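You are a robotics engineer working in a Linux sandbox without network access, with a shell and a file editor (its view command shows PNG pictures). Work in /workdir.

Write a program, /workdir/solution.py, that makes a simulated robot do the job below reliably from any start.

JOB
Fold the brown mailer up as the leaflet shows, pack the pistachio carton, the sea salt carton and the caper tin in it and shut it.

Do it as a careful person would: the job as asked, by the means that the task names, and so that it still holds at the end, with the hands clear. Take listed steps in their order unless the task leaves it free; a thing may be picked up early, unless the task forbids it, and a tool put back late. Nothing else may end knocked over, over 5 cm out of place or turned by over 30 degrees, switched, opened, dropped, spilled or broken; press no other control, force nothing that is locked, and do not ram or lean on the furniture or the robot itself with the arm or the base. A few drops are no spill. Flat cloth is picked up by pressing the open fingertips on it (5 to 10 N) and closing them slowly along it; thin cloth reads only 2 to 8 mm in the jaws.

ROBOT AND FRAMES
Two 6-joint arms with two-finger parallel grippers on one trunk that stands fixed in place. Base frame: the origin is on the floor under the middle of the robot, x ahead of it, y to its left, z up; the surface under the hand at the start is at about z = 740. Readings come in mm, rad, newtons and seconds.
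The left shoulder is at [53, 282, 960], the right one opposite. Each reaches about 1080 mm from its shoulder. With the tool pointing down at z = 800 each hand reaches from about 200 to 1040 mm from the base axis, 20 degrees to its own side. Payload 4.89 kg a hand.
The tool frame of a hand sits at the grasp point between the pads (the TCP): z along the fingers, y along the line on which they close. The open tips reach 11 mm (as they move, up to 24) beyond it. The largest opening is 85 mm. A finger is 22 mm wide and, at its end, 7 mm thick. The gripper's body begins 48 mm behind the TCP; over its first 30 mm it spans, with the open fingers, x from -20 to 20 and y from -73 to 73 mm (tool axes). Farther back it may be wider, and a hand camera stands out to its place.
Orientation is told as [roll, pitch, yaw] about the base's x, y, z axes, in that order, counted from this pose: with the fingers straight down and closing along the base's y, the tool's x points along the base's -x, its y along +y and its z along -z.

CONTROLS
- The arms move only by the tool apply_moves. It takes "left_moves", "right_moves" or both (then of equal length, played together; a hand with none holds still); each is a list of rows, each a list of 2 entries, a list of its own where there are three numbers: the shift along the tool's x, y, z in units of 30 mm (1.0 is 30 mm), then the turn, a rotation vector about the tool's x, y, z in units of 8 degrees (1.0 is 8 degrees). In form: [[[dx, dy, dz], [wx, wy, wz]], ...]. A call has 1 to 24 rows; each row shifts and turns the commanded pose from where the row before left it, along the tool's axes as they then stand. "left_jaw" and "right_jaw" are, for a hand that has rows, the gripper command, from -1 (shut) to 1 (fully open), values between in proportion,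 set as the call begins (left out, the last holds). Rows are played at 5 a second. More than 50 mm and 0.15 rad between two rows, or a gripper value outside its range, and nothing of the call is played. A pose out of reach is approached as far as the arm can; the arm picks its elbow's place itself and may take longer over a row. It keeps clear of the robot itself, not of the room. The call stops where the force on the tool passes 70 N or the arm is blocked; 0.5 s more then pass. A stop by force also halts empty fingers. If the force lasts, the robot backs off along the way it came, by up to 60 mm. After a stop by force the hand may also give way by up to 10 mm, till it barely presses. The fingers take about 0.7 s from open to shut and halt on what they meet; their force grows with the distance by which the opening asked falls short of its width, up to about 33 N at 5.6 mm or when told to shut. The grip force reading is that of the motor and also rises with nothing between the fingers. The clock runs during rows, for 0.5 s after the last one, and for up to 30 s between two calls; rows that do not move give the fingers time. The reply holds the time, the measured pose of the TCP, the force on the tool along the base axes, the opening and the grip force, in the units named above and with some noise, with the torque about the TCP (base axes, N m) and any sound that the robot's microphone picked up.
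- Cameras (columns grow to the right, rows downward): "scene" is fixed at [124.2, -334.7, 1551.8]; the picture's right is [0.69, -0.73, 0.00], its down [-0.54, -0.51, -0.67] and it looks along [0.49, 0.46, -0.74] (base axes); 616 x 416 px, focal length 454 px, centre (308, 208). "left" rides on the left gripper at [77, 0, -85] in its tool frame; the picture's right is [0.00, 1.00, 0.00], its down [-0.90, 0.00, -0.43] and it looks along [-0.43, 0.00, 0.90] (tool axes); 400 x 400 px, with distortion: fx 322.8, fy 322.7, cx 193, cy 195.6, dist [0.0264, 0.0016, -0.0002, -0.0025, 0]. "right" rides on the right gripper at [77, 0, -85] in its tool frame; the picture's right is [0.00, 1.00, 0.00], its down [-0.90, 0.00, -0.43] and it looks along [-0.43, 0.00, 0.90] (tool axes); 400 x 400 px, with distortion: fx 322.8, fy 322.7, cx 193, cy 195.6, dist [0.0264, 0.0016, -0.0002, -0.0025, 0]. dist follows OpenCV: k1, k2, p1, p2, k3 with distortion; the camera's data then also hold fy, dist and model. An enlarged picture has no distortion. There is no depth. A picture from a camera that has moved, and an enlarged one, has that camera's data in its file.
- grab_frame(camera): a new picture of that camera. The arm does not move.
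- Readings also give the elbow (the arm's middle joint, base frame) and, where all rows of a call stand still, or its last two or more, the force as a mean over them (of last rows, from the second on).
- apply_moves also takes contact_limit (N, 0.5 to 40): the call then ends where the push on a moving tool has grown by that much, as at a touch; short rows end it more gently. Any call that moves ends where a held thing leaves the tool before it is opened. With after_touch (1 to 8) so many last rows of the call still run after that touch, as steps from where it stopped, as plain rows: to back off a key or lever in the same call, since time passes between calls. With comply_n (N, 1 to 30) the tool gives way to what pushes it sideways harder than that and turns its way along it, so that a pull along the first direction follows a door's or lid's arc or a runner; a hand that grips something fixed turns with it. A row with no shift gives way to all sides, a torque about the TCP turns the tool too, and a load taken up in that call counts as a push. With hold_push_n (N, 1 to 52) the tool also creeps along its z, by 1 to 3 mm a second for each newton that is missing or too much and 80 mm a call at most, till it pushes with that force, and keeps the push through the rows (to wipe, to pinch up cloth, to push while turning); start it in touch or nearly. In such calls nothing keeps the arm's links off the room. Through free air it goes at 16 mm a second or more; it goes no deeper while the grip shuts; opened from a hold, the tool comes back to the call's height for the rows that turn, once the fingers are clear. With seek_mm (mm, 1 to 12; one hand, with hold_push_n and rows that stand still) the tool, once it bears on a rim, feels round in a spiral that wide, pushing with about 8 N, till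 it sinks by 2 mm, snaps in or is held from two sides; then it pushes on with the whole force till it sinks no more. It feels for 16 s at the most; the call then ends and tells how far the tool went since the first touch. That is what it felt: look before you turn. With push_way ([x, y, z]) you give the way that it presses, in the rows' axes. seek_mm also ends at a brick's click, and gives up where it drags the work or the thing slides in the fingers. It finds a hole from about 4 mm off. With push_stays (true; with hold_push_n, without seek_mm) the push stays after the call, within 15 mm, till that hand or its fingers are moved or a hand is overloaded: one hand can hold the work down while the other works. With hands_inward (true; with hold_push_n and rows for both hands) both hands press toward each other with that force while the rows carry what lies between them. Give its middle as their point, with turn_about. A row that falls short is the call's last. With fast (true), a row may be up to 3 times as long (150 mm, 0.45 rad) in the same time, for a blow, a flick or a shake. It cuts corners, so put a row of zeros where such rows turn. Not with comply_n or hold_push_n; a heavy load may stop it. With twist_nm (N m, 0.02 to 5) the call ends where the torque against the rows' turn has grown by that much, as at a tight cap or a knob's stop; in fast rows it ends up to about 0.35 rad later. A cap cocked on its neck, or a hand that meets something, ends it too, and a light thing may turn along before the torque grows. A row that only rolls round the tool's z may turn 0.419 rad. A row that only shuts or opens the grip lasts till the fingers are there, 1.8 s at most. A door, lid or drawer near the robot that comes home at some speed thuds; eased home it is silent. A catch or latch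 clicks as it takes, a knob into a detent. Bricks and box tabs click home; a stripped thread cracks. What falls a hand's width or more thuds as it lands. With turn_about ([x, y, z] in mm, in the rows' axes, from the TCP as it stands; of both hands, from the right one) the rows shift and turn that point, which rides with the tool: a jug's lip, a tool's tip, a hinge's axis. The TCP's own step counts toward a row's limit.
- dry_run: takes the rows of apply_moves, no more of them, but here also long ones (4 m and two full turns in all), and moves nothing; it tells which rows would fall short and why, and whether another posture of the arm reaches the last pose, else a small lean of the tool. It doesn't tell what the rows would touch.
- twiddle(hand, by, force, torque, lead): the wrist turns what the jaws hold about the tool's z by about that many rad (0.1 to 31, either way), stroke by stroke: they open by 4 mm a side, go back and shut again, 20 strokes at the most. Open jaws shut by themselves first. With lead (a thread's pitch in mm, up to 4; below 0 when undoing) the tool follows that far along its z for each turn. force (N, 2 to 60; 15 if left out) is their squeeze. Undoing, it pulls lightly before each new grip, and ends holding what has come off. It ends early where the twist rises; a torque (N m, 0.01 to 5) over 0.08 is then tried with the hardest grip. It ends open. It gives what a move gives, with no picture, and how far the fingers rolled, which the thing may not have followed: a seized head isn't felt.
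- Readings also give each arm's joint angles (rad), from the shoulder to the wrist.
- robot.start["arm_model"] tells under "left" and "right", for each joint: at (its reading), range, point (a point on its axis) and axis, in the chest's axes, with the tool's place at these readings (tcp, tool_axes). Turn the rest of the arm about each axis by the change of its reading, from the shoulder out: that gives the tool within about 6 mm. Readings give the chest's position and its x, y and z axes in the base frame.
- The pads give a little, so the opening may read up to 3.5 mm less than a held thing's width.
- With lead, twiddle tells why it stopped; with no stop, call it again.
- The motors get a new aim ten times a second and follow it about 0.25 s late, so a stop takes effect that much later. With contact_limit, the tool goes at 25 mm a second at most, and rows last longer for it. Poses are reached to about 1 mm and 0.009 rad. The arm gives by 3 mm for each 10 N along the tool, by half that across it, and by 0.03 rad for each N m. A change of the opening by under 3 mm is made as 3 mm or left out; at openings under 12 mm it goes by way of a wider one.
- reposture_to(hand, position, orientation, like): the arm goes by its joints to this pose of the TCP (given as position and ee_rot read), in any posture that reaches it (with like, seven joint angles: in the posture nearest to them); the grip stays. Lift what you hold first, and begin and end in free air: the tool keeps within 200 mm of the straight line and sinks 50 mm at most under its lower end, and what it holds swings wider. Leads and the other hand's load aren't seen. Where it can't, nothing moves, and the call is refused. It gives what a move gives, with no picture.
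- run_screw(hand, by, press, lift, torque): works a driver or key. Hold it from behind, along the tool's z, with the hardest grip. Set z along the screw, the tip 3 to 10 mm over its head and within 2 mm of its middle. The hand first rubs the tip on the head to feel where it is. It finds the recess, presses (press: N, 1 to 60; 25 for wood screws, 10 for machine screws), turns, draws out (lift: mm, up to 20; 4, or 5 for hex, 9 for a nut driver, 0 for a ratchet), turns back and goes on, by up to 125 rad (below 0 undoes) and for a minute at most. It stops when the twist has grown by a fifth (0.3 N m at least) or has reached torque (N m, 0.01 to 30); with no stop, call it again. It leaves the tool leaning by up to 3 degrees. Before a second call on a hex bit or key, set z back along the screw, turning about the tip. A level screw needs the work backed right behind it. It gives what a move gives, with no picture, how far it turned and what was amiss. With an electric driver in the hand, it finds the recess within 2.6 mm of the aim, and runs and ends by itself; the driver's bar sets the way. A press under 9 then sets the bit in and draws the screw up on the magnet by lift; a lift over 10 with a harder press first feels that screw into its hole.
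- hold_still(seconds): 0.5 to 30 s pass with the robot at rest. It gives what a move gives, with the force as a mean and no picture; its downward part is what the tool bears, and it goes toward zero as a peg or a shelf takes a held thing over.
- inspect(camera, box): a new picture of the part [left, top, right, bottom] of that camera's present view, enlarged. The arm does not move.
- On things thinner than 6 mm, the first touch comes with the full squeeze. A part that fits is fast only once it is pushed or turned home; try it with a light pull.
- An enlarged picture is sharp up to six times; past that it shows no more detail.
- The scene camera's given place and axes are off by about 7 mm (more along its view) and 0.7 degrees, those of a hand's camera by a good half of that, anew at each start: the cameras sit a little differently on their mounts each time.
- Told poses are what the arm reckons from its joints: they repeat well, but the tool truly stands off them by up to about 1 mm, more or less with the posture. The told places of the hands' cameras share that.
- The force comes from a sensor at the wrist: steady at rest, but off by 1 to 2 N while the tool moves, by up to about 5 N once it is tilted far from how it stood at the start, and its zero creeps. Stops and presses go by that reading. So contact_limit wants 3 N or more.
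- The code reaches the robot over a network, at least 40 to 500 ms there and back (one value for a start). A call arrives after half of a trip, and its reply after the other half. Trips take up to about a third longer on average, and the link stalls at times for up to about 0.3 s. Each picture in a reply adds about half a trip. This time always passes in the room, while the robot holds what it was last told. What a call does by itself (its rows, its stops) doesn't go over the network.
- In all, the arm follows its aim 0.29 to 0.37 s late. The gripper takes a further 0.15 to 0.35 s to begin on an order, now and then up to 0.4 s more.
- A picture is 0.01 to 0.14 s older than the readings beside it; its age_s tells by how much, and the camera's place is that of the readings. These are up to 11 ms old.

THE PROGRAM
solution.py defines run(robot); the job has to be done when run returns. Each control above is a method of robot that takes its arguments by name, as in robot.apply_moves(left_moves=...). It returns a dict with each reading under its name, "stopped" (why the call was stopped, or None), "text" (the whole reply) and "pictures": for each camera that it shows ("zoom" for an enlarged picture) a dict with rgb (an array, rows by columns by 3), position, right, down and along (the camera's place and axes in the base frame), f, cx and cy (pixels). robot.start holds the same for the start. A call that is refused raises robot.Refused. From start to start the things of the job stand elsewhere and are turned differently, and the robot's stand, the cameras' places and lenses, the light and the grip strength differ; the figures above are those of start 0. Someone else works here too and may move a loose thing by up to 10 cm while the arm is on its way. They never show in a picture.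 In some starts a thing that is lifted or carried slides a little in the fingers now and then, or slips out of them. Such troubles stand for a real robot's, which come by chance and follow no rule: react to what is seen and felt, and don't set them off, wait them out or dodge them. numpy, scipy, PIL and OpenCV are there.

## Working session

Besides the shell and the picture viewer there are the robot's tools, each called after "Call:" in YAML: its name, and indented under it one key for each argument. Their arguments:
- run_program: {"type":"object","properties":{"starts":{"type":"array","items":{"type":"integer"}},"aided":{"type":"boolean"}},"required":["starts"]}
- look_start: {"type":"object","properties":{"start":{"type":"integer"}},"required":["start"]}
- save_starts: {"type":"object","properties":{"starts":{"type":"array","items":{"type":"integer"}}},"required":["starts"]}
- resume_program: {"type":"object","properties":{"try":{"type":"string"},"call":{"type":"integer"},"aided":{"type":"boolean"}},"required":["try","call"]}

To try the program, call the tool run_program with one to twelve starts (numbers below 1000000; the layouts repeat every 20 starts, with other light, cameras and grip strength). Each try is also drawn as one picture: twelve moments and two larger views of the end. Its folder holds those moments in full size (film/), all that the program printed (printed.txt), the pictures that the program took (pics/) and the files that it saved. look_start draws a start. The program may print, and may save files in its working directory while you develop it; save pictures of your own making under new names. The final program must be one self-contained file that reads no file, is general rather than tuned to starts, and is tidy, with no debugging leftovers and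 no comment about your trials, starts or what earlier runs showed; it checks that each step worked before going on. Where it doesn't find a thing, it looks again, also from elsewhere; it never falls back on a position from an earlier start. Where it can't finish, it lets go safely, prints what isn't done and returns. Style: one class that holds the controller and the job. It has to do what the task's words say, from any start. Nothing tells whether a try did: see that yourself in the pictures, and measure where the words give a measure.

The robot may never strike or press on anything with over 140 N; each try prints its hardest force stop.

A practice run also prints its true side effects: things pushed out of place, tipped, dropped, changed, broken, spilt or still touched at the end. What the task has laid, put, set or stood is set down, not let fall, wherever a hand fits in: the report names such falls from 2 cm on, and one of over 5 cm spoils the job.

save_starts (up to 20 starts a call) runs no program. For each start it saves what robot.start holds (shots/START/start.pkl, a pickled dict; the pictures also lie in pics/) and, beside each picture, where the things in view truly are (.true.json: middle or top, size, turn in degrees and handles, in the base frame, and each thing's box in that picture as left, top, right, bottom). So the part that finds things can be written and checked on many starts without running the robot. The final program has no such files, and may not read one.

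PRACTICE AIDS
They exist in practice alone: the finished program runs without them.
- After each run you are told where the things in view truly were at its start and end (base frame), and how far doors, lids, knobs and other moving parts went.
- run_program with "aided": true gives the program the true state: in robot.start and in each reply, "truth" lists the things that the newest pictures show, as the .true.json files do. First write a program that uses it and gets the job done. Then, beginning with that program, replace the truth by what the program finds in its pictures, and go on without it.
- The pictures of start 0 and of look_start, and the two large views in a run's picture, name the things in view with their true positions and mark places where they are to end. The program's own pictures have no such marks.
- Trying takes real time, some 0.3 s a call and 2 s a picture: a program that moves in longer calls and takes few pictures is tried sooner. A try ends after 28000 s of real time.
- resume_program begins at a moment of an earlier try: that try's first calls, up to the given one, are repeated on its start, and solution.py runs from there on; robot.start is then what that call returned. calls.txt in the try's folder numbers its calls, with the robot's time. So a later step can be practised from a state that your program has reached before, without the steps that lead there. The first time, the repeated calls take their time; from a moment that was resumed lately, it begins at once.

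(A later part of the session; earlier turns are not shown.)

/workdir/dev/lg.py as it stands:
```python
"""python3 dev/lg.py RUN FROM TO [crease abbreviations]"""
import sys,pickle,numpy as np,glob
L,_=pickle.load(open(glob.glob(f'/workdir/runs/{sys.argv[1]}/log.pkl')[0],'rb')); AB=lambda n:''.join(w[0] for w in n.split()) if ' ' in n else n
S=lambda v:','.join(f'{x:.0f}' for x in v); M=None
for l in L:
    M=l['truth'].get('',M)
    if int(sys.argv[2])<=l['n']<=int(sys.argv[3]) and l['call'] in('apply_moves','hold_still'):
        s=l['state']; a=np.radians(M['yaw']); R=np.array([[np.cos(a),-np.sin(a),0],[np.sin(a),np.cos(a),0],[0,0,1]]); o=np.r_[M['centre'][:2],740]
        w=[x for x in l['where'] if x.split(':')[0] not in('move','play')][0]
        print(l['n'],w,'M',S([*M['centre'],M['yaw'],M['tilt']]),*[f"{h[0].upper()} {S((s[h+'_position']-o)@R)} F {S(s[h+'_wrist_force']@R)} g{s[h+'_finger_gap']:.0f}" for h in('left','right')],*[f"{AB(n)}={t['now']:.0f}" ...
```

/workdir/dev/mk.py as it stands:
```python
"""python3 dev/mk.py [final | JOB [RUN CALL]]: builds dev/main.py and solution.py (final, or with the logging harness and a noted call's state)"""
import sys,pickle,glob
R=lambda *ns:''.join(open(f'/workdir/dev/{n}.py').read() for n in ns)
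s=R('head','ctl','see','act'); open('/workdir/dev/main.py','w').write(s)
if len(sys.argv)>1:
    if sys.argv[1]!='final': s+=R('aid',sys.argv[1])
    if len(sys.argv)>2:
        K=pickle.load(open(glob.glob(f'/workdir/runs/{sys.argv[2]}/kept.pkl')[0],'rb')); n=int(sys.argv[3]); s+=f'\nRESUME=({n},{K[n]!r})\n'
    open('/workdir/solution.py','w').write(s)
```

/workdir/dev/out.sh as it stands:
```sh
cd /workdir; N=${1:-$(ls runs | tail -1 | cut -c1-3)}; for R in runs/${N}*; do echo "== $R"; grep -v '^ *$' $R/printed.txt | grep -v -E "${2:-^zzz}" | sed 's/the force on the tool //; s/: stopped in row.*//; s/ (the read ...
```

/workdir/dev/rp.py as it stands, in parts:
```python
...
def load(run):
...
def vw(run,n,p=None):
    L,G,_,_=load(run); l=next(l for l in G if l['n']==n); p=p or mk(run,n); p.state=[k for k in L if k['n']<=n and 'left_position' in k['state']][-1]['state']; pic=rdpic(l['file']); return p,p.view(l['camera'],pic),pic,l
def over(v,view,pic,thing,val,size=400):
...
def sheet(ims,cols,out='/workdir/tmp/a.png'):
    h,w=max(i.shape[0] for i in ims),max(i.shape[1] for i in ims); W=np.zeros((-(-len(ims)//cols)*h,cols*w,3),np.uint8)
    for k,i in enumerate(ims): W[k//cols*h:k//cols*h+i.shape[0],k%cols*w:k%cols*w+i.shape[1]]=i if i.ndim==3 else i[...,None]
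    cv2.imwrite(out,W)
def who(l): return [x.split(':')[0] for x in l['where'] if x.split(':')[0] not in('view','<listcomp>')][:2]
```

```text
truly, at the end (base frame, mm): brown mailer middle [522.0, 204.0, 741.0], turned -91.0 degrees; brown mailer right wall top middle [521.0, 104.0, 810.0], turned to 80.6 degrees (shut 90.0, open 0.0); brown mailer left wall top middle [523.0, 304.0, 810.0], turned to 88.5 degrees (shut 90.0, open 0.0); brown mailer left outer wall middle [523.0, 308.0, 776.0], turned to 89.6 degrees (shut 90.0, open 0.0); brown mailer right outer wall middle [521.0, 101.0, 776.0], turned to 89.7 degrees (shut 90.0, open 0.0); brown mailer left lid wing middle [524.0, 296.0, 782.0], turned to 91.3 degrees (shut 90.0, open 0.0); brown mailer right lid wing middle [522.0, 116.0, 782.0], turned to 97.9 degrees (shut 90.0, open 0.0); brown mailer right inner wall middle [521.0, 108.0, 777.0], turned to 98.7 degrees (shut 90.0, open 0.0); brown mailer left inner wall middle [523.0, 301.0, 776.0], turned to 90.9 degrees (shut 90.0, open 0.0); red parts board middle [524.0, -96.0, 744.0], turned -117.0 degrees; brown mailer lid middle [523.0, 204.0, 807.0], turned to 91.2 degrees (shut 90.0, open 0.0); brown mailer front wall middle [458.0, 205.0, 775.0], turned to 89.3 degrees (shut 90.0, open 0.0); brown mailer tuck flap middle [461.0, 205.0, 774.0], turned to 88.4 degrees (shut 90.0, open 0.0); brown mailer back wall middle [586.0, 204.0, 776.0], turned to 90.9 degrees (shut 90.0, open 0.0)
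truly, parts that move: brown mailer right wall top turns from 90 (shut) to 0 (open) degrees: 0 at the start, -0.6 to 94.4 on the way, 80.6 at the end; brown mailer right inner wall turns from 90 (shut) to 0 (open) degrees: 0 at the start, 0 to 113.9 on the way, 98.7 at the end; brown mailer right outer wall turns from 90 (shut) to 0 (open) degrees: 0 at the start, 0 to 90.8 on the way, 89.7 at the end; brown mailer right front ear turns from 90 (shut) to 0 (open) degrees: -0 at the start, -57.6 to 165.1 on the way, 89.6 at the end; brown mailer right back ear turns from 90 (shut) to 0 (open) degrees: 0 at the start, -53.4 to 162.7 on the way, 89.6 at the end; brown mailer front wall turns from 90 (shut) to 0 (open) degrees: 0 at the start, 0 to 154.6 on the way, 89.3 at the end; brown mailer back wall turns from 90 (shut) to 0 (open) degrees: -0 at the start, -0 to 154.4 on the way, 90.9 at the end; brown mailer right lid wing turns from 90 (shut) to 0 (open) degrees: 0 at the start, 0 to 167.3 on the way, 97.9 at the end

start 14: the program ran to its end; ended at 941 s after 453 calls; force stops 0; side effects: none; picture: runs/034_start14/film.png
truly, at the start (base frame, mm): brown mailer middle [494.0, 209.0, 741.0], turned -27.0 degrees; pistachio carton middle [555.0, -258.0, 759.0], turned 36.0 degrees; brown mailer inside top [496.0, 213.0, 743.0], turned -27.0 degrees; sea salt carton middle [505.0, -196.0, 758.0], turned 39.0 degrees; caper tin middle [451.0, -130.0, 758.0], turned 39.0 degrees; brown mailer right back ear middle [652.0, 238.0, 741.0], turned to 0.0 degrees (shut 90.0, open 0.0); brown mailer right lid wing middle [687.0, 331.0, 741.0], turned to 0.0 degrees (shut 90.0, open 0.0); brown mailer right wall top middle [650.0, 131.0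, 741.0], turned to 0.0 degrees (shut 90.0, open 0.0); brown mailer right inner wall middle [683.0, 114.0, 741.0], turned to 0.0 degrees (shut 90.0, open 0.0); mailer leaflet middle [931.0, 314.0, 873.0], turned -96.0 degrees; brown mailer right outer wall middle [617.0, 147.0, 741.0], turned to 0.0 degrees (shut 90.0, open 0.0); red parts board middle [505.0, -196.0, 744.0], turned 39.0 degrees; vinegar cruet middle [625.0, -540.0, 785.0], turned 90.0 degrees; brown mailer back wall middle [538.0, 297.0, 741.0], turned to -0.0 degrees (shut 90.0, open 0.0); salt shaker middle [545.0, -540.0, 771.0], turned 90.0 degrees; brown mailer lid middle [581.0, 383.0, 741.0], turned to 0.0 degrees (shut 90.0, open 0.0)
truly, at the end (base frame, mm): brown mailer right wall top middle [518.0, 103.0, 810.0], turned to 86.3 degrees (shut 90.0, open 0.0); brown mailer left wall top middle [516.0, 303.0, 810.0], turned to 88.8 degrees (shut 90.0, open 0.0); brown mailer right outer wall middle [518.0, 99.0, 776.0], turned to 89.6 degrees (shut 90.0, open 0.0); brown mailer left outer wall middle [516.0, 306.0, 776.0], turned to 89.6 degrees (shut 90.0, open 0.0); brown mailer right lid wing middle [519.0, 112.0, 782.0], turned to 91.6 degrees (shut 90.0, open 0.0); brown mailer left lid wing middle [517.0, 294.0, 782.0], turned to 92.2 degrees (shut 90.0, open 0.0); brown mailer right inner wall middle [518.0, 107.0, 776.0], turned to 93.1 degrees (shut 90.0, open 0.0); brown mailer left inner wall middle [516.0, 299.0, 776.0], turned to 90.6 degrees (shut 90.0, open 0.0); red parts board middle [505.0, -196.0, 744.0], turned 39.0 degrees; brown mailer lid middle [518.0, 203.0, 807.0], turned to 91.2 degrees (shut 90.0, open 0.0); brown mailer front wall middle [453.0, 202.0, 775.0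], turned to 89.3 degrees (shut 90.0, open 0.0); brown mailer tuck flap middle [456.0, 202.0, 774.0], turned to 88.4 degrees (shut 90.0, open 0.0); brown mailer back wall middle [581.0, 204.0, 776.0], turned to 90.9 degrees (shut 90.0, open 0.0)
truly, parts that move: brown mailer right back ear turns from 90 (shut) to 0 (open) degrees: 0 at the start, -51.4 to 164 on the way, 89.6 at the end; brown mailer right lid wing turns from 90 (shut) to 0 (open) degrees: 0 at the start, 0 to 166.5 on the way, 91.6 at the end; brown mailer right wall top turns from 90 (shut) to 0 (open) degrees: 0 at the start, -0.4 to 97.5 on the way, 86.3 at the end; brown mailer right inner wall turns from 90 (shut) to 0 (open) degrees: 0 at the start, 0 to 110.1 on the way, 93.1 at the end; brown mailer right outer wall turns from 90 (shut) to 0 (open) degrees: 0 at the start, 0 to 90.4 on the way, 89.6 at the end; brown mailer back wall turns from 90 (shut) to 0 (open) degrees: -0 at the start, -0 to 153.8 on the way, 90.9 at the end; brown mailer lid turns from 90 (shut) to 0 (open) degrees: 0 at the start, -4.3 to 91.2 on the way, 91.2 at the end; brown mailer front wall turns from 90 (shut) to 0 (open) degrees: 0 at the start, 0 to 154.5 on the way, 89.3 at the end
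```

```bash
cd /workdir && sh dev/out.sh "" "heard|stopped in row.*changed by|found M|raise_side|fold_ears|slide_box M" | sed -E 's/ [lr](fe|be|iw)=-?[0-9]+(\(saw -?[0-9]+\))?//g; s/\(saw 90\)//g; s/ M=5[0-9]+,[0-9]+,-[89][0-9]//g'
```

```text
== runs/034_start0
#22 slide_blank M=449,323,-39;#35 slide_blank M=439,322,-36;#56 fold_front_wall M=442,326,-36 fw=92;#81 fold_back_wall M=445,318,-36 bw=92 fw=88(saw 92);enough;
== runs/034_start1
 !! 19 right hand out of reach: row 6 (row 6: joint 3 at its end (1 is at;#22 slide_blank M=427,291,-41;#35 slide_blank M=437,319,-36;#56 fold_front_wall M=440,322,-36 fw=93;#81 fold_back_wall M=443,315,-36 bw=93 fw=88(saw 93);#182 roll_side_righ row=90 rwt=82;#193 press_side_righ rwt=85;#215 roll_side_left low=90 lwt=82(saw 89);#226 press_side_left lwt=94(saw 89);#263 pack_pist pc@-27,-0,14/90;#275 shove_pist pc@-62,-2,14/-88;#300 pack_sea ssc@21,27,13/-1;#325 pack_cape;#345 fold_wing_righ rlw=92;#365 fold_wing_left llw=91;#382 fold_tuck tf=35;#413 shut;#429 press_lid;#445 press_lid;#461 press_lid;enough;
== runs/034_start10
#22 slide_blank M=435,301,-36;#35 slide_blank M=437,319,-35;#56 fold_front_wall M=440,323,-35 fw=93;#81 fold_back_wall M=444,316,-35 bw=93 fw=88(saw 92);#182 roll_side_righ row=90 rwt=82;#193 press_side_righ rwt=87;#217 roll_side_left low=90 lwt=83;#228 press_side_left lwt=89;Broke off pack: the load slipped out of the fingers;#261 pack_pist pc@212,-68,11/-88;Broke off pack: the load slipped out of the fingers;#277 pack_pist;#302 pack_pist pc@-26,1,14/90;enough;
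== runs/034_start12
#22 slide_blank M=435,306,-37;#35 slide_blank M=437,319,-35;#56 fold_front_wall M=439,322,-35 fw=92;#81 fold_back_wall M=443,315,-35 bw=93 fw=88;#182 roll_side_righ row=90 rwt=76(saw 91);#193 press_side_righ rwt=81(saw 91);#215 roll_side_left low=90 lwt=82;#226 press_side_left lwt=93;#263 pack_pist;#275 shove_pist pc@-64,-1,14/-89;#300 pack_sea ssc@20,28,13/-1;#325 pack_cape ct@20,-27,13/50;#345 fold_wing_righ rlw=92;#365 fold_wing_left llw=92;#382 fold_tuck tf=35;#414 shut;#430 press_lid;#446 press_lid;#462 press_lid;enough;
== runs/034_start13
#22 slide_blank M=427,303,-30;#35 slide_blank M=436,320,-34;#56 fold_front_wall M=439,323,-35 fw=92;#81 fold_back_wall M=443,316,-35 bw=93 fw=88;#183 roll_side_righ row=90 rwt=72;#194 press_side_righ rwt=81;#218 roll_side_left low=90 lwt=83(saw 89);#229 press_side_left lwt=88;#266 pack_pist pc@-26,-0,14/-90;#278 shove_pist pc@-62,-2,14/-89;#312 pack_sea ssc@21,27,13/0;#337 pack_cape ct@21,-27,13/-27;#357 fold_wing_righ rlw=98;#377 fold_wing_left llw=91;#394 fold_tuck tf=35;#425 shut;#441 press_lid;#457 press_lid;#473 press_lid;enough;
== runs/034_start14
#22 slide_blank M=443,313,-34;#43 fold_front_wall M=446,316,-35 fw=92;#68 fold_back_wall M=449,310,-34 bw=92 fw=88;#169 roll_side_righ row=90 rwt=81;#180 press_side_righ rwt=86;#207 roll_side_left low=90 lwt=83;#218 press_side_left lwt=89;#255 pack_pist pc@-25,1,14/-90;#267 shove_pist pc@-62,-0,14/-89;#292 pack_sea ssc@22,30,13/-0;#317 pack_cape ct@22,-23,13/-52;#337 fold_wing_righ rlw=92;#357 fold_wing_left llw=92;#374 fold_tuck tf=35;#405 shut;#421 press_lid;#437 press_lid;#453 press_lid;enough;
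== runs/034_start2
#23 slide_blank M=436,317,-38;#44 fold_front_wall M=439,320,-39 fw=92;#69 fold_back_wall M=442,313,-38 bw=93 fw=88(saw 92);#170 roll_side_righ row=90 rwt=75;#181 press_side_righ rwt=81;#204 roll_side_left low=90 lwt=83;#215 press_side_left lwt=92;#252 pack_pist pc@-28,1,14/-90;#264 shove_pist pc@-63,-0,14/-89;#289 pack_sea ssc@21,30,13/0;#314 pack_cape ct@20,-17,22/62;#334 fold_wing_righ rlw=92;#354 fold_wing_left ct@20,-19,13/64 llw=91;#371 fold_tuck tf=34;#402 shut;#418 press_lid;#434 press_lid;#450 press_lid;enough;
== runs/034_start6
#22 slide_blank M=446,318,-39;#43 fold_front_wall M=449,322,-40 fw=92;#80 fold_back_wall M=440,314,-34 bw=92;#181 roll_side_righ row=90 rwt=74;#192 press_side_righ rwt=81;#214 roll_side_left low=90 lwt=84(saw 89);#225 press_side_left lwt=92;#262 pack_pist pc@-27,-0,14/-90;#274 shove_pist pc@-62,-0,14/-89;#308 pack_sea ssc@21,29,13/0;#333 pack_cape ct@20,-26,13/-29;#355 fold_wing_righ rlw=96;#377 fold_wing_left llw=93;#394 fold_tuck tf=35;#425 shut;#441 press_lid;#457 press_lid;#473 press_lid;enough;
== runs/034_start7
#22 slide_blank M=428,313,-39;#35 slide_blank M=435,320,-36;#56 fold_front_wall M=438,324,-36 fw=92;#81 fold_back_wall M=441,317,-35 bw=92;#190 roll_side_righ row=90 rwt=80;#201 press_side_righ;#231 roll_side_left low=90 lwt=80(saw 91);#242 press_side_left lwt=90;#279 pack_pist pc@-27,1,14/89;#291 shove_pist pc@-63,-1,14/-89;#316 pack_sea ssc@21,28,13/1;#341 pack_cape ct@21,-28,13/-27;#361 fold_wing_righ rlw=94;#381 fold_wing_left llw=93;#398 fold_tuck tf=36(saw -30);#415 fold_tuck tf=48(saw -30);Broke off fold tuck: the mailer is no longer where it was;#423 fold_tuck;enough;
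== runs/034_start9
#22 slide_blank M=444,312,-35;#43 fold_front_wall M=448,316,-35 OFF(-1.9,0.4,0.5) fw=92;#68 fold_back_wall M=450,309,-34 bw=93 fw=88(saw 92);#170 roll_side_righ row=90 rwt=80;#181 press_side_righ rwt=84;#203 roll_side_left low=90 lwt=83;#214 press_side_left lwt=93;#251 pack_pist pc@-26,1,14/90;#263 shove_pist pc@-63,-0,14/-89;#288 pack_sea ssc@21,30,13/-0;Broke off pack: the load slipped out of the fingers;#309 pack_cape ct@190,-105,10/-74;#334 pack_cape ct@20,-35,13/-77;#354 fold_wing_righ rlw=92;#374 fold_wing_left llw=93;#391 fold_tuck tf=35;#423 shut;#439 press_lid;#455 press_lid;#471 press_lid;enough;
```

```bash
cd /workdir
for s in 12 1 9 6; do echo == $s; python3 dev/lg.py 034_start$s 385 428 lid tf | grep -E "shut:|press_lid:" | tail -n +6 | sed -E 's/ L [^R]* R/ R/; s/stopped in //' | cut -c1-110 | head -$([ $s = 12 ] && echo 13 || echo 8); done; cat > tmp/t.py <<'E'
import sys; sys.path.insert(0,'/workdir/dev')
from rp import *
ims=[]
for r,e in (('12',414),('1',413)):
  r='034_start'+r; L,G,looks,K=load(r); m=pickle.loads(K[e])['mailer']; print({k:round(m[k]) for k in('lid','tuck flap','back wall','front wall')})
  for l in [l for l in G if l['n']<=e][-2:]:
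    p,v,pic,l=vw(r,l['n']); ims.append(over(p,v,pic,'mailer',m,800)[380:720,190:580])
sheet(ims,4)
E
python3 tmp/t.py
```

```text
== 12
394 shut:994 M 522,203,741,-92,0 R -31,-27,120 F 1,-4,3 g62 lid=59 tf=108 
395 shut:994 M 522,203,741,-92,0 R -31,-30,108 F 0,-4,7 g64 lid=68 tf=104 
396 shut:999 M 521,203,741,-92,0 R -31,-29,103 F 2,-3,8 g64 lid=76 tf=101 
397 shut:999 M 521,204,741,-92,0 R -31,-28,104 F 3,4,17 g65 lid=76 tf=101 
398 shut:999 M 521,204,741,-92,0 R -31,-26,104 F 2,6,22 g67 lid=76 tf=101 
399 shut:999 M 521,204,741,-92,0 R -31,-25,103 F 3,6,24 g69 lid=76 tf=101 
400 shut:999 M 521,203,741,-92,0 R -33,-30,96 F -1,-2,16 g68 lid=76 tf=100 
401 shut:1001 M 521,203,741,-92,0 R -32,-30,134 F -0,-0,-0 g62 lid=76 tf=100 STOP row 4 (right hand): the held
402 shut:1001 M 521,203,741,-92,0 R -32,-30,146 F -0,-0,-0 g61 lid=76 tf=100 
403 shut:1001 M 521,203,741,-92,0 R -32,-30,160 F -1,0,-0 g61 lid=76 tf=100 
404 shut:1002 M 521,203,741,-92,0 R -32,-30,160 F -0,-0,0 g61 lid=76 tf=100 
419 press_lid:1010 M 521,204,741,-92,0 R 26,-51,124 F 1,1,6 g0 lid=77 tf=100 STOP row 18 (right hand): the for
420 press_lid:1011 M 521,204,741,-92,0 R 26,-51,146 F 0,0,-0 g0 lid=77 tf=100 
== 1
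394 shut:994 M 520,201,741,-89,0 R -30,-25,119 F 1,-3,3 g63 lid=56 tf=110 
395 shut:994 M 520,201,741,-90,0 R -30,-28,108 F 1,-4,7 g64 lid=67 tf=107 
396 shut:999 M 520,201,741,-90,0 R -30,-30,101 F 0,-5,8 g64 lid=76 tf=101 
397 shut:999 M 519,201,741,-90,0 R -30,-29,95 F -1,-1,2 g62 lid=88 tf=92 STOP row 6 (right hand): the held thi
398 shut:999 M 519,201,741,-90,0 R -32,-30,95 F 1,-0,1 g62 lid=88 tf=92 
399 shut:999 M 519,201,741,-90,0 R -32,-29,94 F -1,2,4 g63 lid=90 tf=90 
400 shut:999 M 519,201,741,-90,0 R -32,-29,94 F 0,-0,6 g63 lid=91 tf=89 
401 shut:999 M 519,201,741,-90,0 R -32,-26,94 F 1,4,11 g64 lid=91 tf=89 
== 9
403 shut:994 M 518,203,741,-90,0 R -31,-27,120 F 0,-3,3 g63 lid=59 tf=107 
404 shut:994 M 518,203,741,-90,0 R -31,-30,106 F -0,-3,4 g63 lid=70 tf=103 
405 shut:999 M 518,203,741,-90,0 R -32,-30,102 F 1,-3,10 g63 lid=76 tf=101 
406 shut:999 M 518,203,741,-90,0 R -32,-27,104 F 4,4,19 g65 lid=76 tf=101 
407 shut:999 M 518,203,741,-90,0 R -31,-26,104 F 4,7,24 g67 lid=76 tf=101 
408 shut:999 M 518,203,741,-90,0 R -31,-26,104 F 6,3,27 g67 lid=76 tf=101 
409 shut:999 M 517,203,741,-90,0 R -33,-30,94 F -1,-2,16 g68 lid=76 tf=100 
410 shut:1001 M 517,204,741,-90,0 R -32,-30,138 F -2,-0,0 g62 lid=74 tf=101 STOP row 4 (right hand): the held 
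== 6
406 shut:994 M 522,203,741,-92,0 R -32,-26,120 F 1,-4,2 g63 lid=60 tf=109 
407 shut:994 M 522,204,741,-92,0 R -31,-29,106 F 0,-4,4 g64 lid=70 tf=105 
408 shut:999 M 522,204,741,-92,0 R -31,-30,101 F 3,-4,8 g63 lid=77 tf=100 
409 shut:999 M 521,204,741,-92,0 R -31,-30,95 F 2,0,2 g61 lid=88 tf=92 STOP row 6 (right hand): the held thing
410 shut:999 M 521,204,741,-92,0 R -32,-30,95 F -0,1,1 g61 lid=88 tf=92 
411 shut:999 M 521,204,741,-92,0 R -31,-31,94 F 1,1,2 g61 lid=91 tf=89 
412 shut:999 M 521,204,741,-92,0 R -31,-30,93 F 1,2,7 g62 lid=91 tf=89 
413 shut:999 M 517,205,741,-91,0 R -32,-24,92 F 0,4,10 g63 lid=91 tf=89 
{'lid': 76, 'tuck flap': 91, 'back wall': 88, 'front wall': 92}
{'lid': 86, 'tuck flap': 79, 'back wall': 88, 'front wall': 93}
```

View /workdir/tmp/a.png

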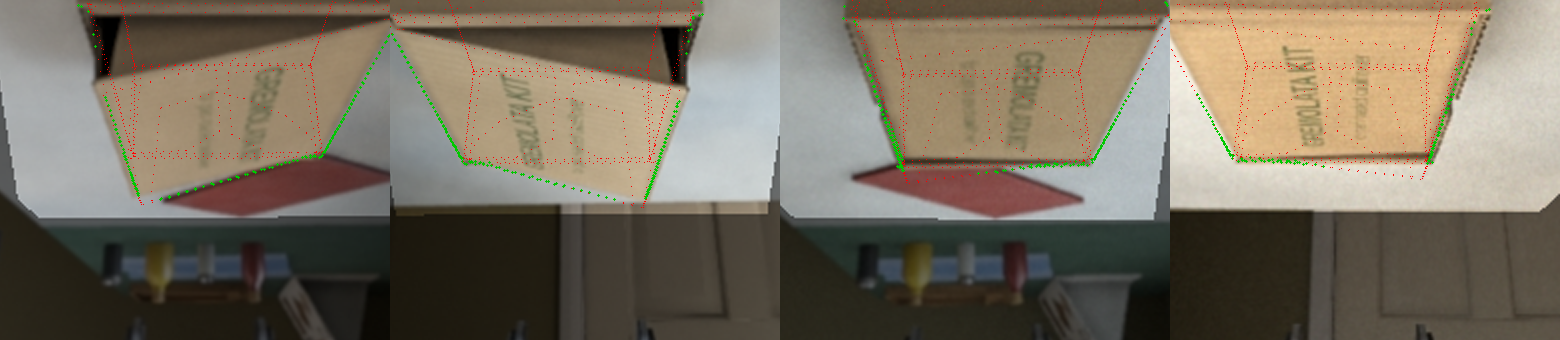

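```bash
cd /workdir && cat > tmp/t.py <<'E'
import sys; sys.path.insert(0,'/workdir/dev')
from rp import *
ims=[];lk=[]
for r,e in (('0',121),('7',398)):
  r='034_start'+r; L,G,looks,K=load(r); m=pickle.loads(K[e])['mailer']; print({k:round(m[k]) for k in m if 'ear' in k or 'tuck' in k})
  for l in [l for l in G if l['n']<=e][-2:]:
    p,v,pic,l=vw(r,l['n']); ims.append(over(p,v,pic,'mailer',m,600)[150:590,110:490])
for r in ('2','9','13','14'):
  r='034_start'+r; L,G,looks,K=load(r); l=[l for l in G if who(l)[0]=='pack'][-1]; p,v,pic,l=vw(r,l['n']); t=l['all']['caper tin']
  im=over(p,v,pic,'caper tin',dict(x=t['centre'][0],y=t['centre'][1],z=t['centre'][2]-750,yaw=0),400)[170:360,100:290]; ims.append(np.hstack([im,np.dstack([(v['looks']['caper tin']*255).astype(np.uint8)]*3)[170:360,100:290]]))
sheet(ims,4); a=cv2.imread('/workdir/tmp/a.png'); cv2.imwrite('/workdir/tmp/a.png',a[:630])
E
python3 tmp/t.py
```

```text
{'tuck flap': 0, 'left front ear': 51, 'left back ear': 85, 'right front ear': 81, 'right back ear': 96}
{'tuck flap': -30, 'left front ear': 85, 'left back ear': 96, 'right front ear': 85, 'right back ear': 90}
```

View /workdir/tmp/a.png

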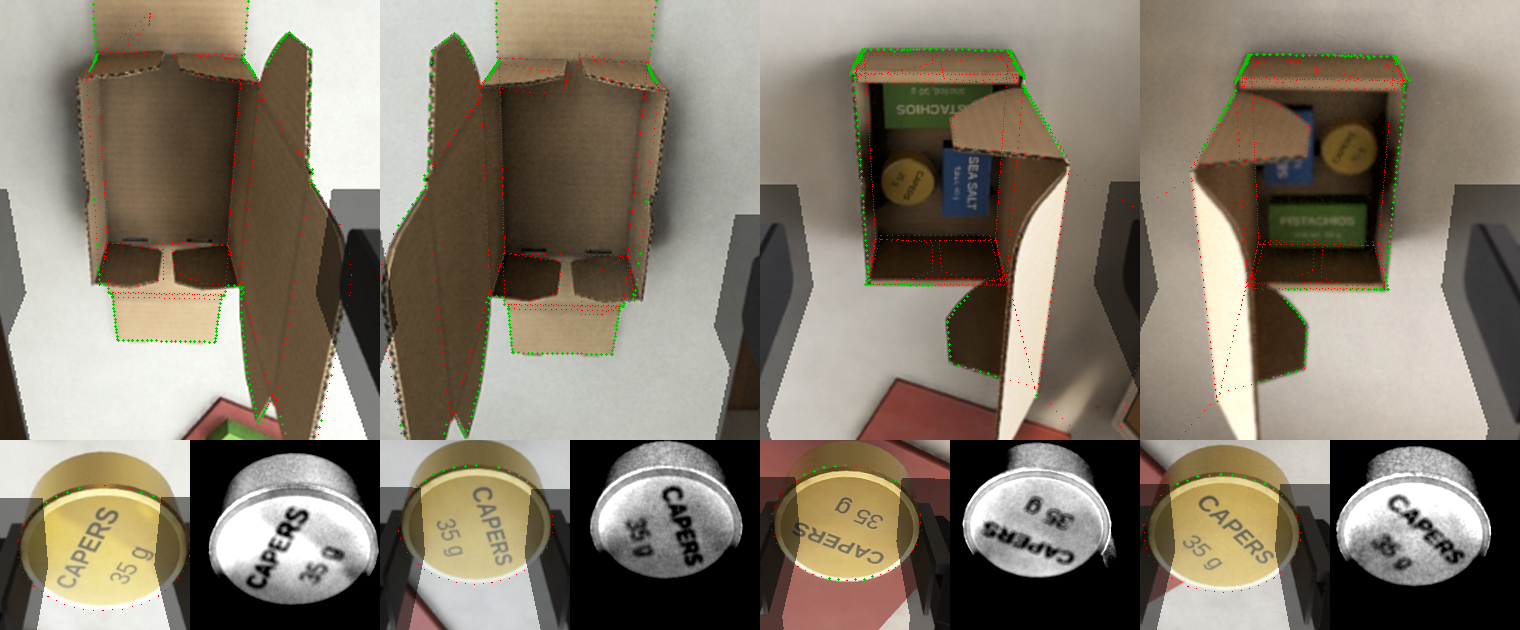

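```bash
cd /workdir && ls && wc -l dev/*.py && cat dev/head.py dev/ctl.py
```

```text
dev
pics
runs
shots
solution.py
start0
tmp
   637 dev/act.py
    58 dev/aid.py
    57 dev/aid_v1.py
   165 dev/ctl.py
    24 dev/e1.py
    15 dev/e2.py
    19 dev/e3.py
    57 dev/ev.py
    34 dev/evg.py
    99 dev/head.py
    20 dev/j2.py
    10 dev/j3.py
     5 dev/j4.py
     2 dev/j5.py
    14 dev/j6.py
    13 dev/j7.py
     7 dev/j8.py
     7 dev/job.py
    35 dev/kin.py
    10 dev/lg.py
    92 dev/lib0.py
    10 dev/lj.py
    32 dev/loc.py
  1115 dev/main.py
   455 dev/main_v1.py
     9 dev/mk.py
    11 dev/mont.py
    43 dev/rp.py
   214 dev/see.py
   268 dev/sim.py
    32 dev/vt.py
  3569 total
"""Folds a flat mailer, packs three goods into it and shuts it.

Lengths are in mm and angles in degrees. The mailer's frame lies on the table under the middle of its
floor: X runs to the right along the front wall, Y toward the lid, Z up. Things are found by fitting
their outlines to the pictures; for the mailer the fit also tells how far each crease is folded.
"""
from contextlib import suppress
from itertools import product

import cv2
import numpy as np
from scipy.optimize import least_squares
from scipy.spatial.transform import Rotation

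HANDS = ("left", "right")
SIDE = {"left": -1, "right": 1}
OTHER = {"left": "right", "right": "left"}
ARM_BASE = 60 + 420j  # Of the left arm, as x + iy; the right one is its mirror image.
TABLE = 740.0
TABLE_AREA = ((210, -440), (980, 790))
CARD = 2.6
BOARD = 8.0
EAR_SET = -30.0  # The ears of a wall that is pressed far over meet the side panels and stay bent back.

# Goods: size (the jaws close over the first figure), where each is set down in the mailer, and by how
# much the gripper may lean to the front there, clear of both the lid and the front wall.
GOODS = {
    "pistachio carton": ((50, 95, 22), (-27, 2), (8, 20, 28)),
    "sea salt carton": ((75, 45, 20), (21, 31), (17, 28)),
    "caper tin": ((52, 52, 20), (21, -24), (5, 14)),
}

# Panels of the blank: parent, place of the crease, and the outline as far as it lies right of the middle.
MIDDLE_PANELS = {
    "floor": (None, 0, [(103.3, -64), (103.3, 64)]),
    "front wall": ("floor", -64, [(101.3, -132.3), (101.3, -64)]),
    "back wall": ("floor", 64, [(101.3, 64), (101.3, 132.3)]),
    "lid": ("back wall", 132, [(93.5, 132), (93.5, 257)]),
    "tuck flap": ("lid", 256.5, [(87.7, 256.5), (87.7, 298), (82, 311.5), (74.5, 317), (66, 318.8)]),
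}
SIDE_PANELS = {
    "front ear": ("front wall", 99.9, [(100, -130), (136, -127.8), (160.2, -114), (160.2, -67.3), (100, -67.3)]),
    "back ear": ("back wall", 99.9, [(100, 67.3), (160.2, 67.3), (160.2, 114), (136, 127.8), (100, 130)]),
    "lid wing": ("lid", 91.8, [(92, 135.5), (107, 139), (122, 148.5), (141.5, 172), (151, 188.5),
                               (151, 229), (92, 250.5)]),
    "outer wall": ("floor", 103.3, [(103.3, -65.2), (172.3, -65.2), (172.3, 65.2), (103.3, 65.2)]),
    "wall top": ("outer wall", 171.2, [(171.2, -61.3), (178, -61.3), (178, 61.3), (171.2, 61.3)]),
    "inner wall": ("wall top", 178, [(178, -61.3), (245, -58), (245, 58), (178, 61.3)]),
}
PLACE = ("x", "y", "yaw")

# Where the arms have room to work on the long walls, on the sides, and on the goods and the lid.
WALL_STATION, SIDE_STATION, LID_STATION = (436, 320, -35), (546, 318, -92), (520, 200, -90)


def sin(angle):
    return np.sin(np.radians(angle))


def cos(angle):
    return np.cos(np.radians(angle))


def shift(x=0.0, y=0.0, z=0.0):
    pose = np.eye(4)
    pose[:3, 3] = x, y, z
    return pose


def turn(x=0.0, y=0.0, z=0.0):
    pose = np.eye(4)
    pose[:3, :3] = cv2.Rodrigues(np.radians([x, y, z]).astype(float))[0]
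    return pose


def step_between(a, b):
    """Shift and rotation vector that lead from pose a to pose b, in a's axes."""
    d = np.linalg.solve(a, b)
    return d[:3, 3], Rotation.from_matrix(d[:3, :3]).as_rotvec(degrees=True)


def between(a, b, shares):
    """Poses at shares of the way from a to b."""
    d, w = step_between(a, b)
    return [a @ shift(*d * share) @ turn(*w * share) for share in shares]


def carry(pose, points):
    return np.asarray(points, float) @ pose[:3, :3].T + pose[:3, 3]


def heading(pose):
    return np.degrees(np.arctan2(pose[1, 0], pose[0, 0]))


def wrap(angle, period=360):
    return (angle + period / 2) % period - period / 2


class MailerPacker:
    def __init__(self, robot):
        self.robot = robot
        self.state = robot.start
        self.aim = {hand: self.measured(hand) for hand in HANDS}
        self.pinching = set()
        self.load = None
        self.parts = self.draw_up()
        self.white = {}
        self.brink = TABLE_AREA[0][0]
        self.mounts = {camera: np.zeros(6) for camera in (*HANDS, "scene")}
        self.mailer = dict.fromkeys([*self.parts["mailer"], *PLACE, "z"], 0.0)
        self.goods = {}
        self.rolled = set()
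        self.clicks = 0
        self.retries = 0
        self.wary = True

    # ---------------------------------------------------------------- moving

    @staticmethod
    def place(values):
        return shift(values["x"], values["y"], TABLE + values["z"]) @ turn(z=values["yaw"])

    @property
    def frame(self):
        return self.place(self.mailer)

    def measured(self, hand):
        pose = shift(*self.state[hand + "_position"])
        pose[:3, :3] = Rotation.from_euler("xyz", self.state[hand + "_ee_rot"]).as_matrix()
        return pose @ turn(y=180)

    def force(self, hand):
        """Force on the tool in the mailer's axes."""
        return np.array(self.state[hand + "_wrist_force"]) @ self.frame[:3, :3]

    @staticmethod
    def tip_reach(gap):
        """How far the fingertips stand out beyond the TCP."""
        return np.sqrt(57.15 ** 2 - (gap / 2 - 5.5) ** 2) - 32.9

    def pose(self, point, lean=(0, 0), spin=0, gap=0, yaw=0, at=(0, 0, 0), frame=None):
        """Tool pose that puts the middle of the fingertips (or the spot `at` from there) on `point`.

        The upright gripper closes along X with its camera toward -Y. It is spun about its own axis, then
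        its top is leant toward `lean`, then it is yawed about the vertical.
        """
        frame = self.frame if frame is None else frame
        return (frame @ shift(*point) @ turn(z=yaw) @ turn(-lean[1], lean[0]) @ shift(*-np.array(at, float))
                @ shift(z=self.tip_reach(gap)) @ turn(z=spin + 90) @ turn(y=180))

    def touch(self, point, normal, lean=(0, 0), spin=0, frame=None):
        """Tool pose in which the shut fingertips bear on a face at `point`."""
        normal = np.array(normal, float)
        local = normal @ (turn(-lean[1], lean[0]) @ turn(z=spin))[:3, :3]
        across, along = abs(local[0]), abs(local[1])
        clear = max(6 * across + 11 * along, 12.5 * across + 8 * along - 9 * local[2])
        return self.pose(point + clear * normal, lean, spin, frame=frame)

    def move(self, paths, gaps=None, speed=40, swing=7.5, pause=0, limit=None):
        """Leads the hands through their poses in step; a hand without any keeps its place and its push.

        `speed` and `swing` are the most that a row shifts and turns. With `limit`, the move ends at a touch
        of so many newtons, and then returns True.
        """
        paths = {hand: np.reshape(paths.get(hand, self.aim[hand]), (-1, 4, 4)) for hand in HANDS}
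        rows, last = [], dict(self.aim)
        for i in range(max(map(len, paths.values()))):
            goal = {hand: path[min(i, len(path) - 1)] for hand, path in paths.items()}
            lengths = np.linalg.norm([step_between(last[hand], goal[hand]) for hand in HANDS], axis=2)
            shares = np.linspace(0, 1, int(np.max(lengths / (speed, swing))) + 2)[1:]
            rows += [dict(zip(HANDS, poses)) for poses in zip(*(between(last[hand], goal[hand], shares) for hand in HANDS))]
            last = goal
        rows += [last] * pause
        jaws = {hand + "_jaw": gap / 42.5 - 1 for hand, gap in (gaps or {}).items()}
        while rows:
            batch, rows = rows[:24], rows[24:]
            why = self.play(batch, **jaws, **({"contact_limit": limit} if limit else {}))
            if why is None:
                jaws = {}
            elif self.load and self.state[self.load + "_grasp_force"] < 2:
                self.load = None
                raise RuntimeError("the load slipped out of the fingers")
            elif "left the tool" in why:  # A flap has slid off the fingers, as it is meant to.
                done = int(why.split("row")[1].split()[0]) if "row" in why else len(batch)
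                self.move(batch[done - 1])
                rows = batch[done:] + rows
            elif limit and self.state["stopped"]:
                return True
            else:
                raise RuntimeError(why)
        return False

    def steps(self, hand, poses):
        """Rows for the controls that lead a hand through poses."""
        return [[(d / 30).tolist(), (w / 8).tolist()] for d, w in map(step_between, [self.aim[hand], *poses], poses)]

    def play(self, rows, **options):
        """Plays rows of poses; returns why they were cut short, if they were."""
        moves = {hand + "_moves": self.steps(hand, [row[hand] for row in rows]) for hand in HANDS}
        self.state = self.robot.apply_moves(**moves, **options)
        self.clicks += self.state["text"].count("click")
        why = self.state["stopped"] or ("a pose is out of reach" if "out of reach" in self.state["text"] else None)
        for hand, aim in rows[-1].items():
            free = aim[2, 3] > TABLE + 90 and np.linalg.norm(self.force(hand)) < 4
            trust = 1 if why else 0.6 * free  # Rows are relative, so the reckoned pose would drift off the true one.
            self.aim[hand], = between(aim, self.measured(hand), [trust])
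        return why

    def reaches(self, paths):
        moves = {hand + "_moves": self.steps(hand, poses) for hand, poses in paths.items()}
        return "fall short" not in self.robot.dry_run(**moves)["text"]

    def feel(self, goals):
        """Goes down to poses just under a surface; tells from the arms' give how far under it each is."""
        self.move({}, pause=1)
        unloaded = {hand: self.force(hand)[2] for hand in goals}
        self.move(goals, speed=3, pause=2)
        return {hand: np.clip(0.38 * (self.force(hand)[2] - unloaded[hand]), 0, 5) for hand in goals}

    def wait(self, seconds):
        self.state = self.robot.hold_still(seconds=seconds)

    @staticmethod
    def raised(pose, height):
        return shift(z=max(0, TABLE + height - pose[2, 3])) @ pose

    def travel(self, goals, gaps=None, height=0):
        """Goes across at the hand's present height, or at `height` if that is more, and down to the goals."""
        paths = {}
        for hand, goal in goals.items():
            level = max(height, self.aim[hand][2, 3] - TABLE)
            paths[hand] = [self.raised(self.aim[hand], level), self.raised(goal, level), goal]
        self.move(paths, gaps)

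    def pinch(self, hand, gap=0):
        self.pinching.add(hand)
        self.move({}, {hand: gap}, pause=3)

    def pinch_card(self, hand):
        self.pinch(hand)
        if self.state[hand + "_finger_gap"] > 12:
            raise RuntimeError("the fingers met more than card")

    def let_go(self, hand, gap):
        self.pinching.discard(hand)
        self.move({}, {hand: min(gap, 85)}, pause=2)

    def withdraw(self):
        """Sets down or lets go of what is held, backs the fingers out and lifts them above the lid."""
        if self.load:
            with suppress(RuntimeError):
                self.move({self.load: shift(z=TABLE + 15 - self.aim[self.load][2, 3]) @ self.aim[self.load]}, speed=3, limit=4)
            self.load = None
        for hand in sorted(self.pinching):
            with suppress(RuntimeError):
                self.let_go(hand, self.state[hand + "_finger_gap"] + 22)
        low = [hand for hand in HANDS if self.aim[hand][2, 3] < TABLE + 290]
        if low:
            with suppress(RuntimeError):
                self.move({hand: self.aim[hand] @ shift(z=-45) for hand in low}, speed=20)
        with suppress(RuntimeError):
            self.move({hand: self.raised(self.aim[hand], 305) for hand in HANDS})
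```

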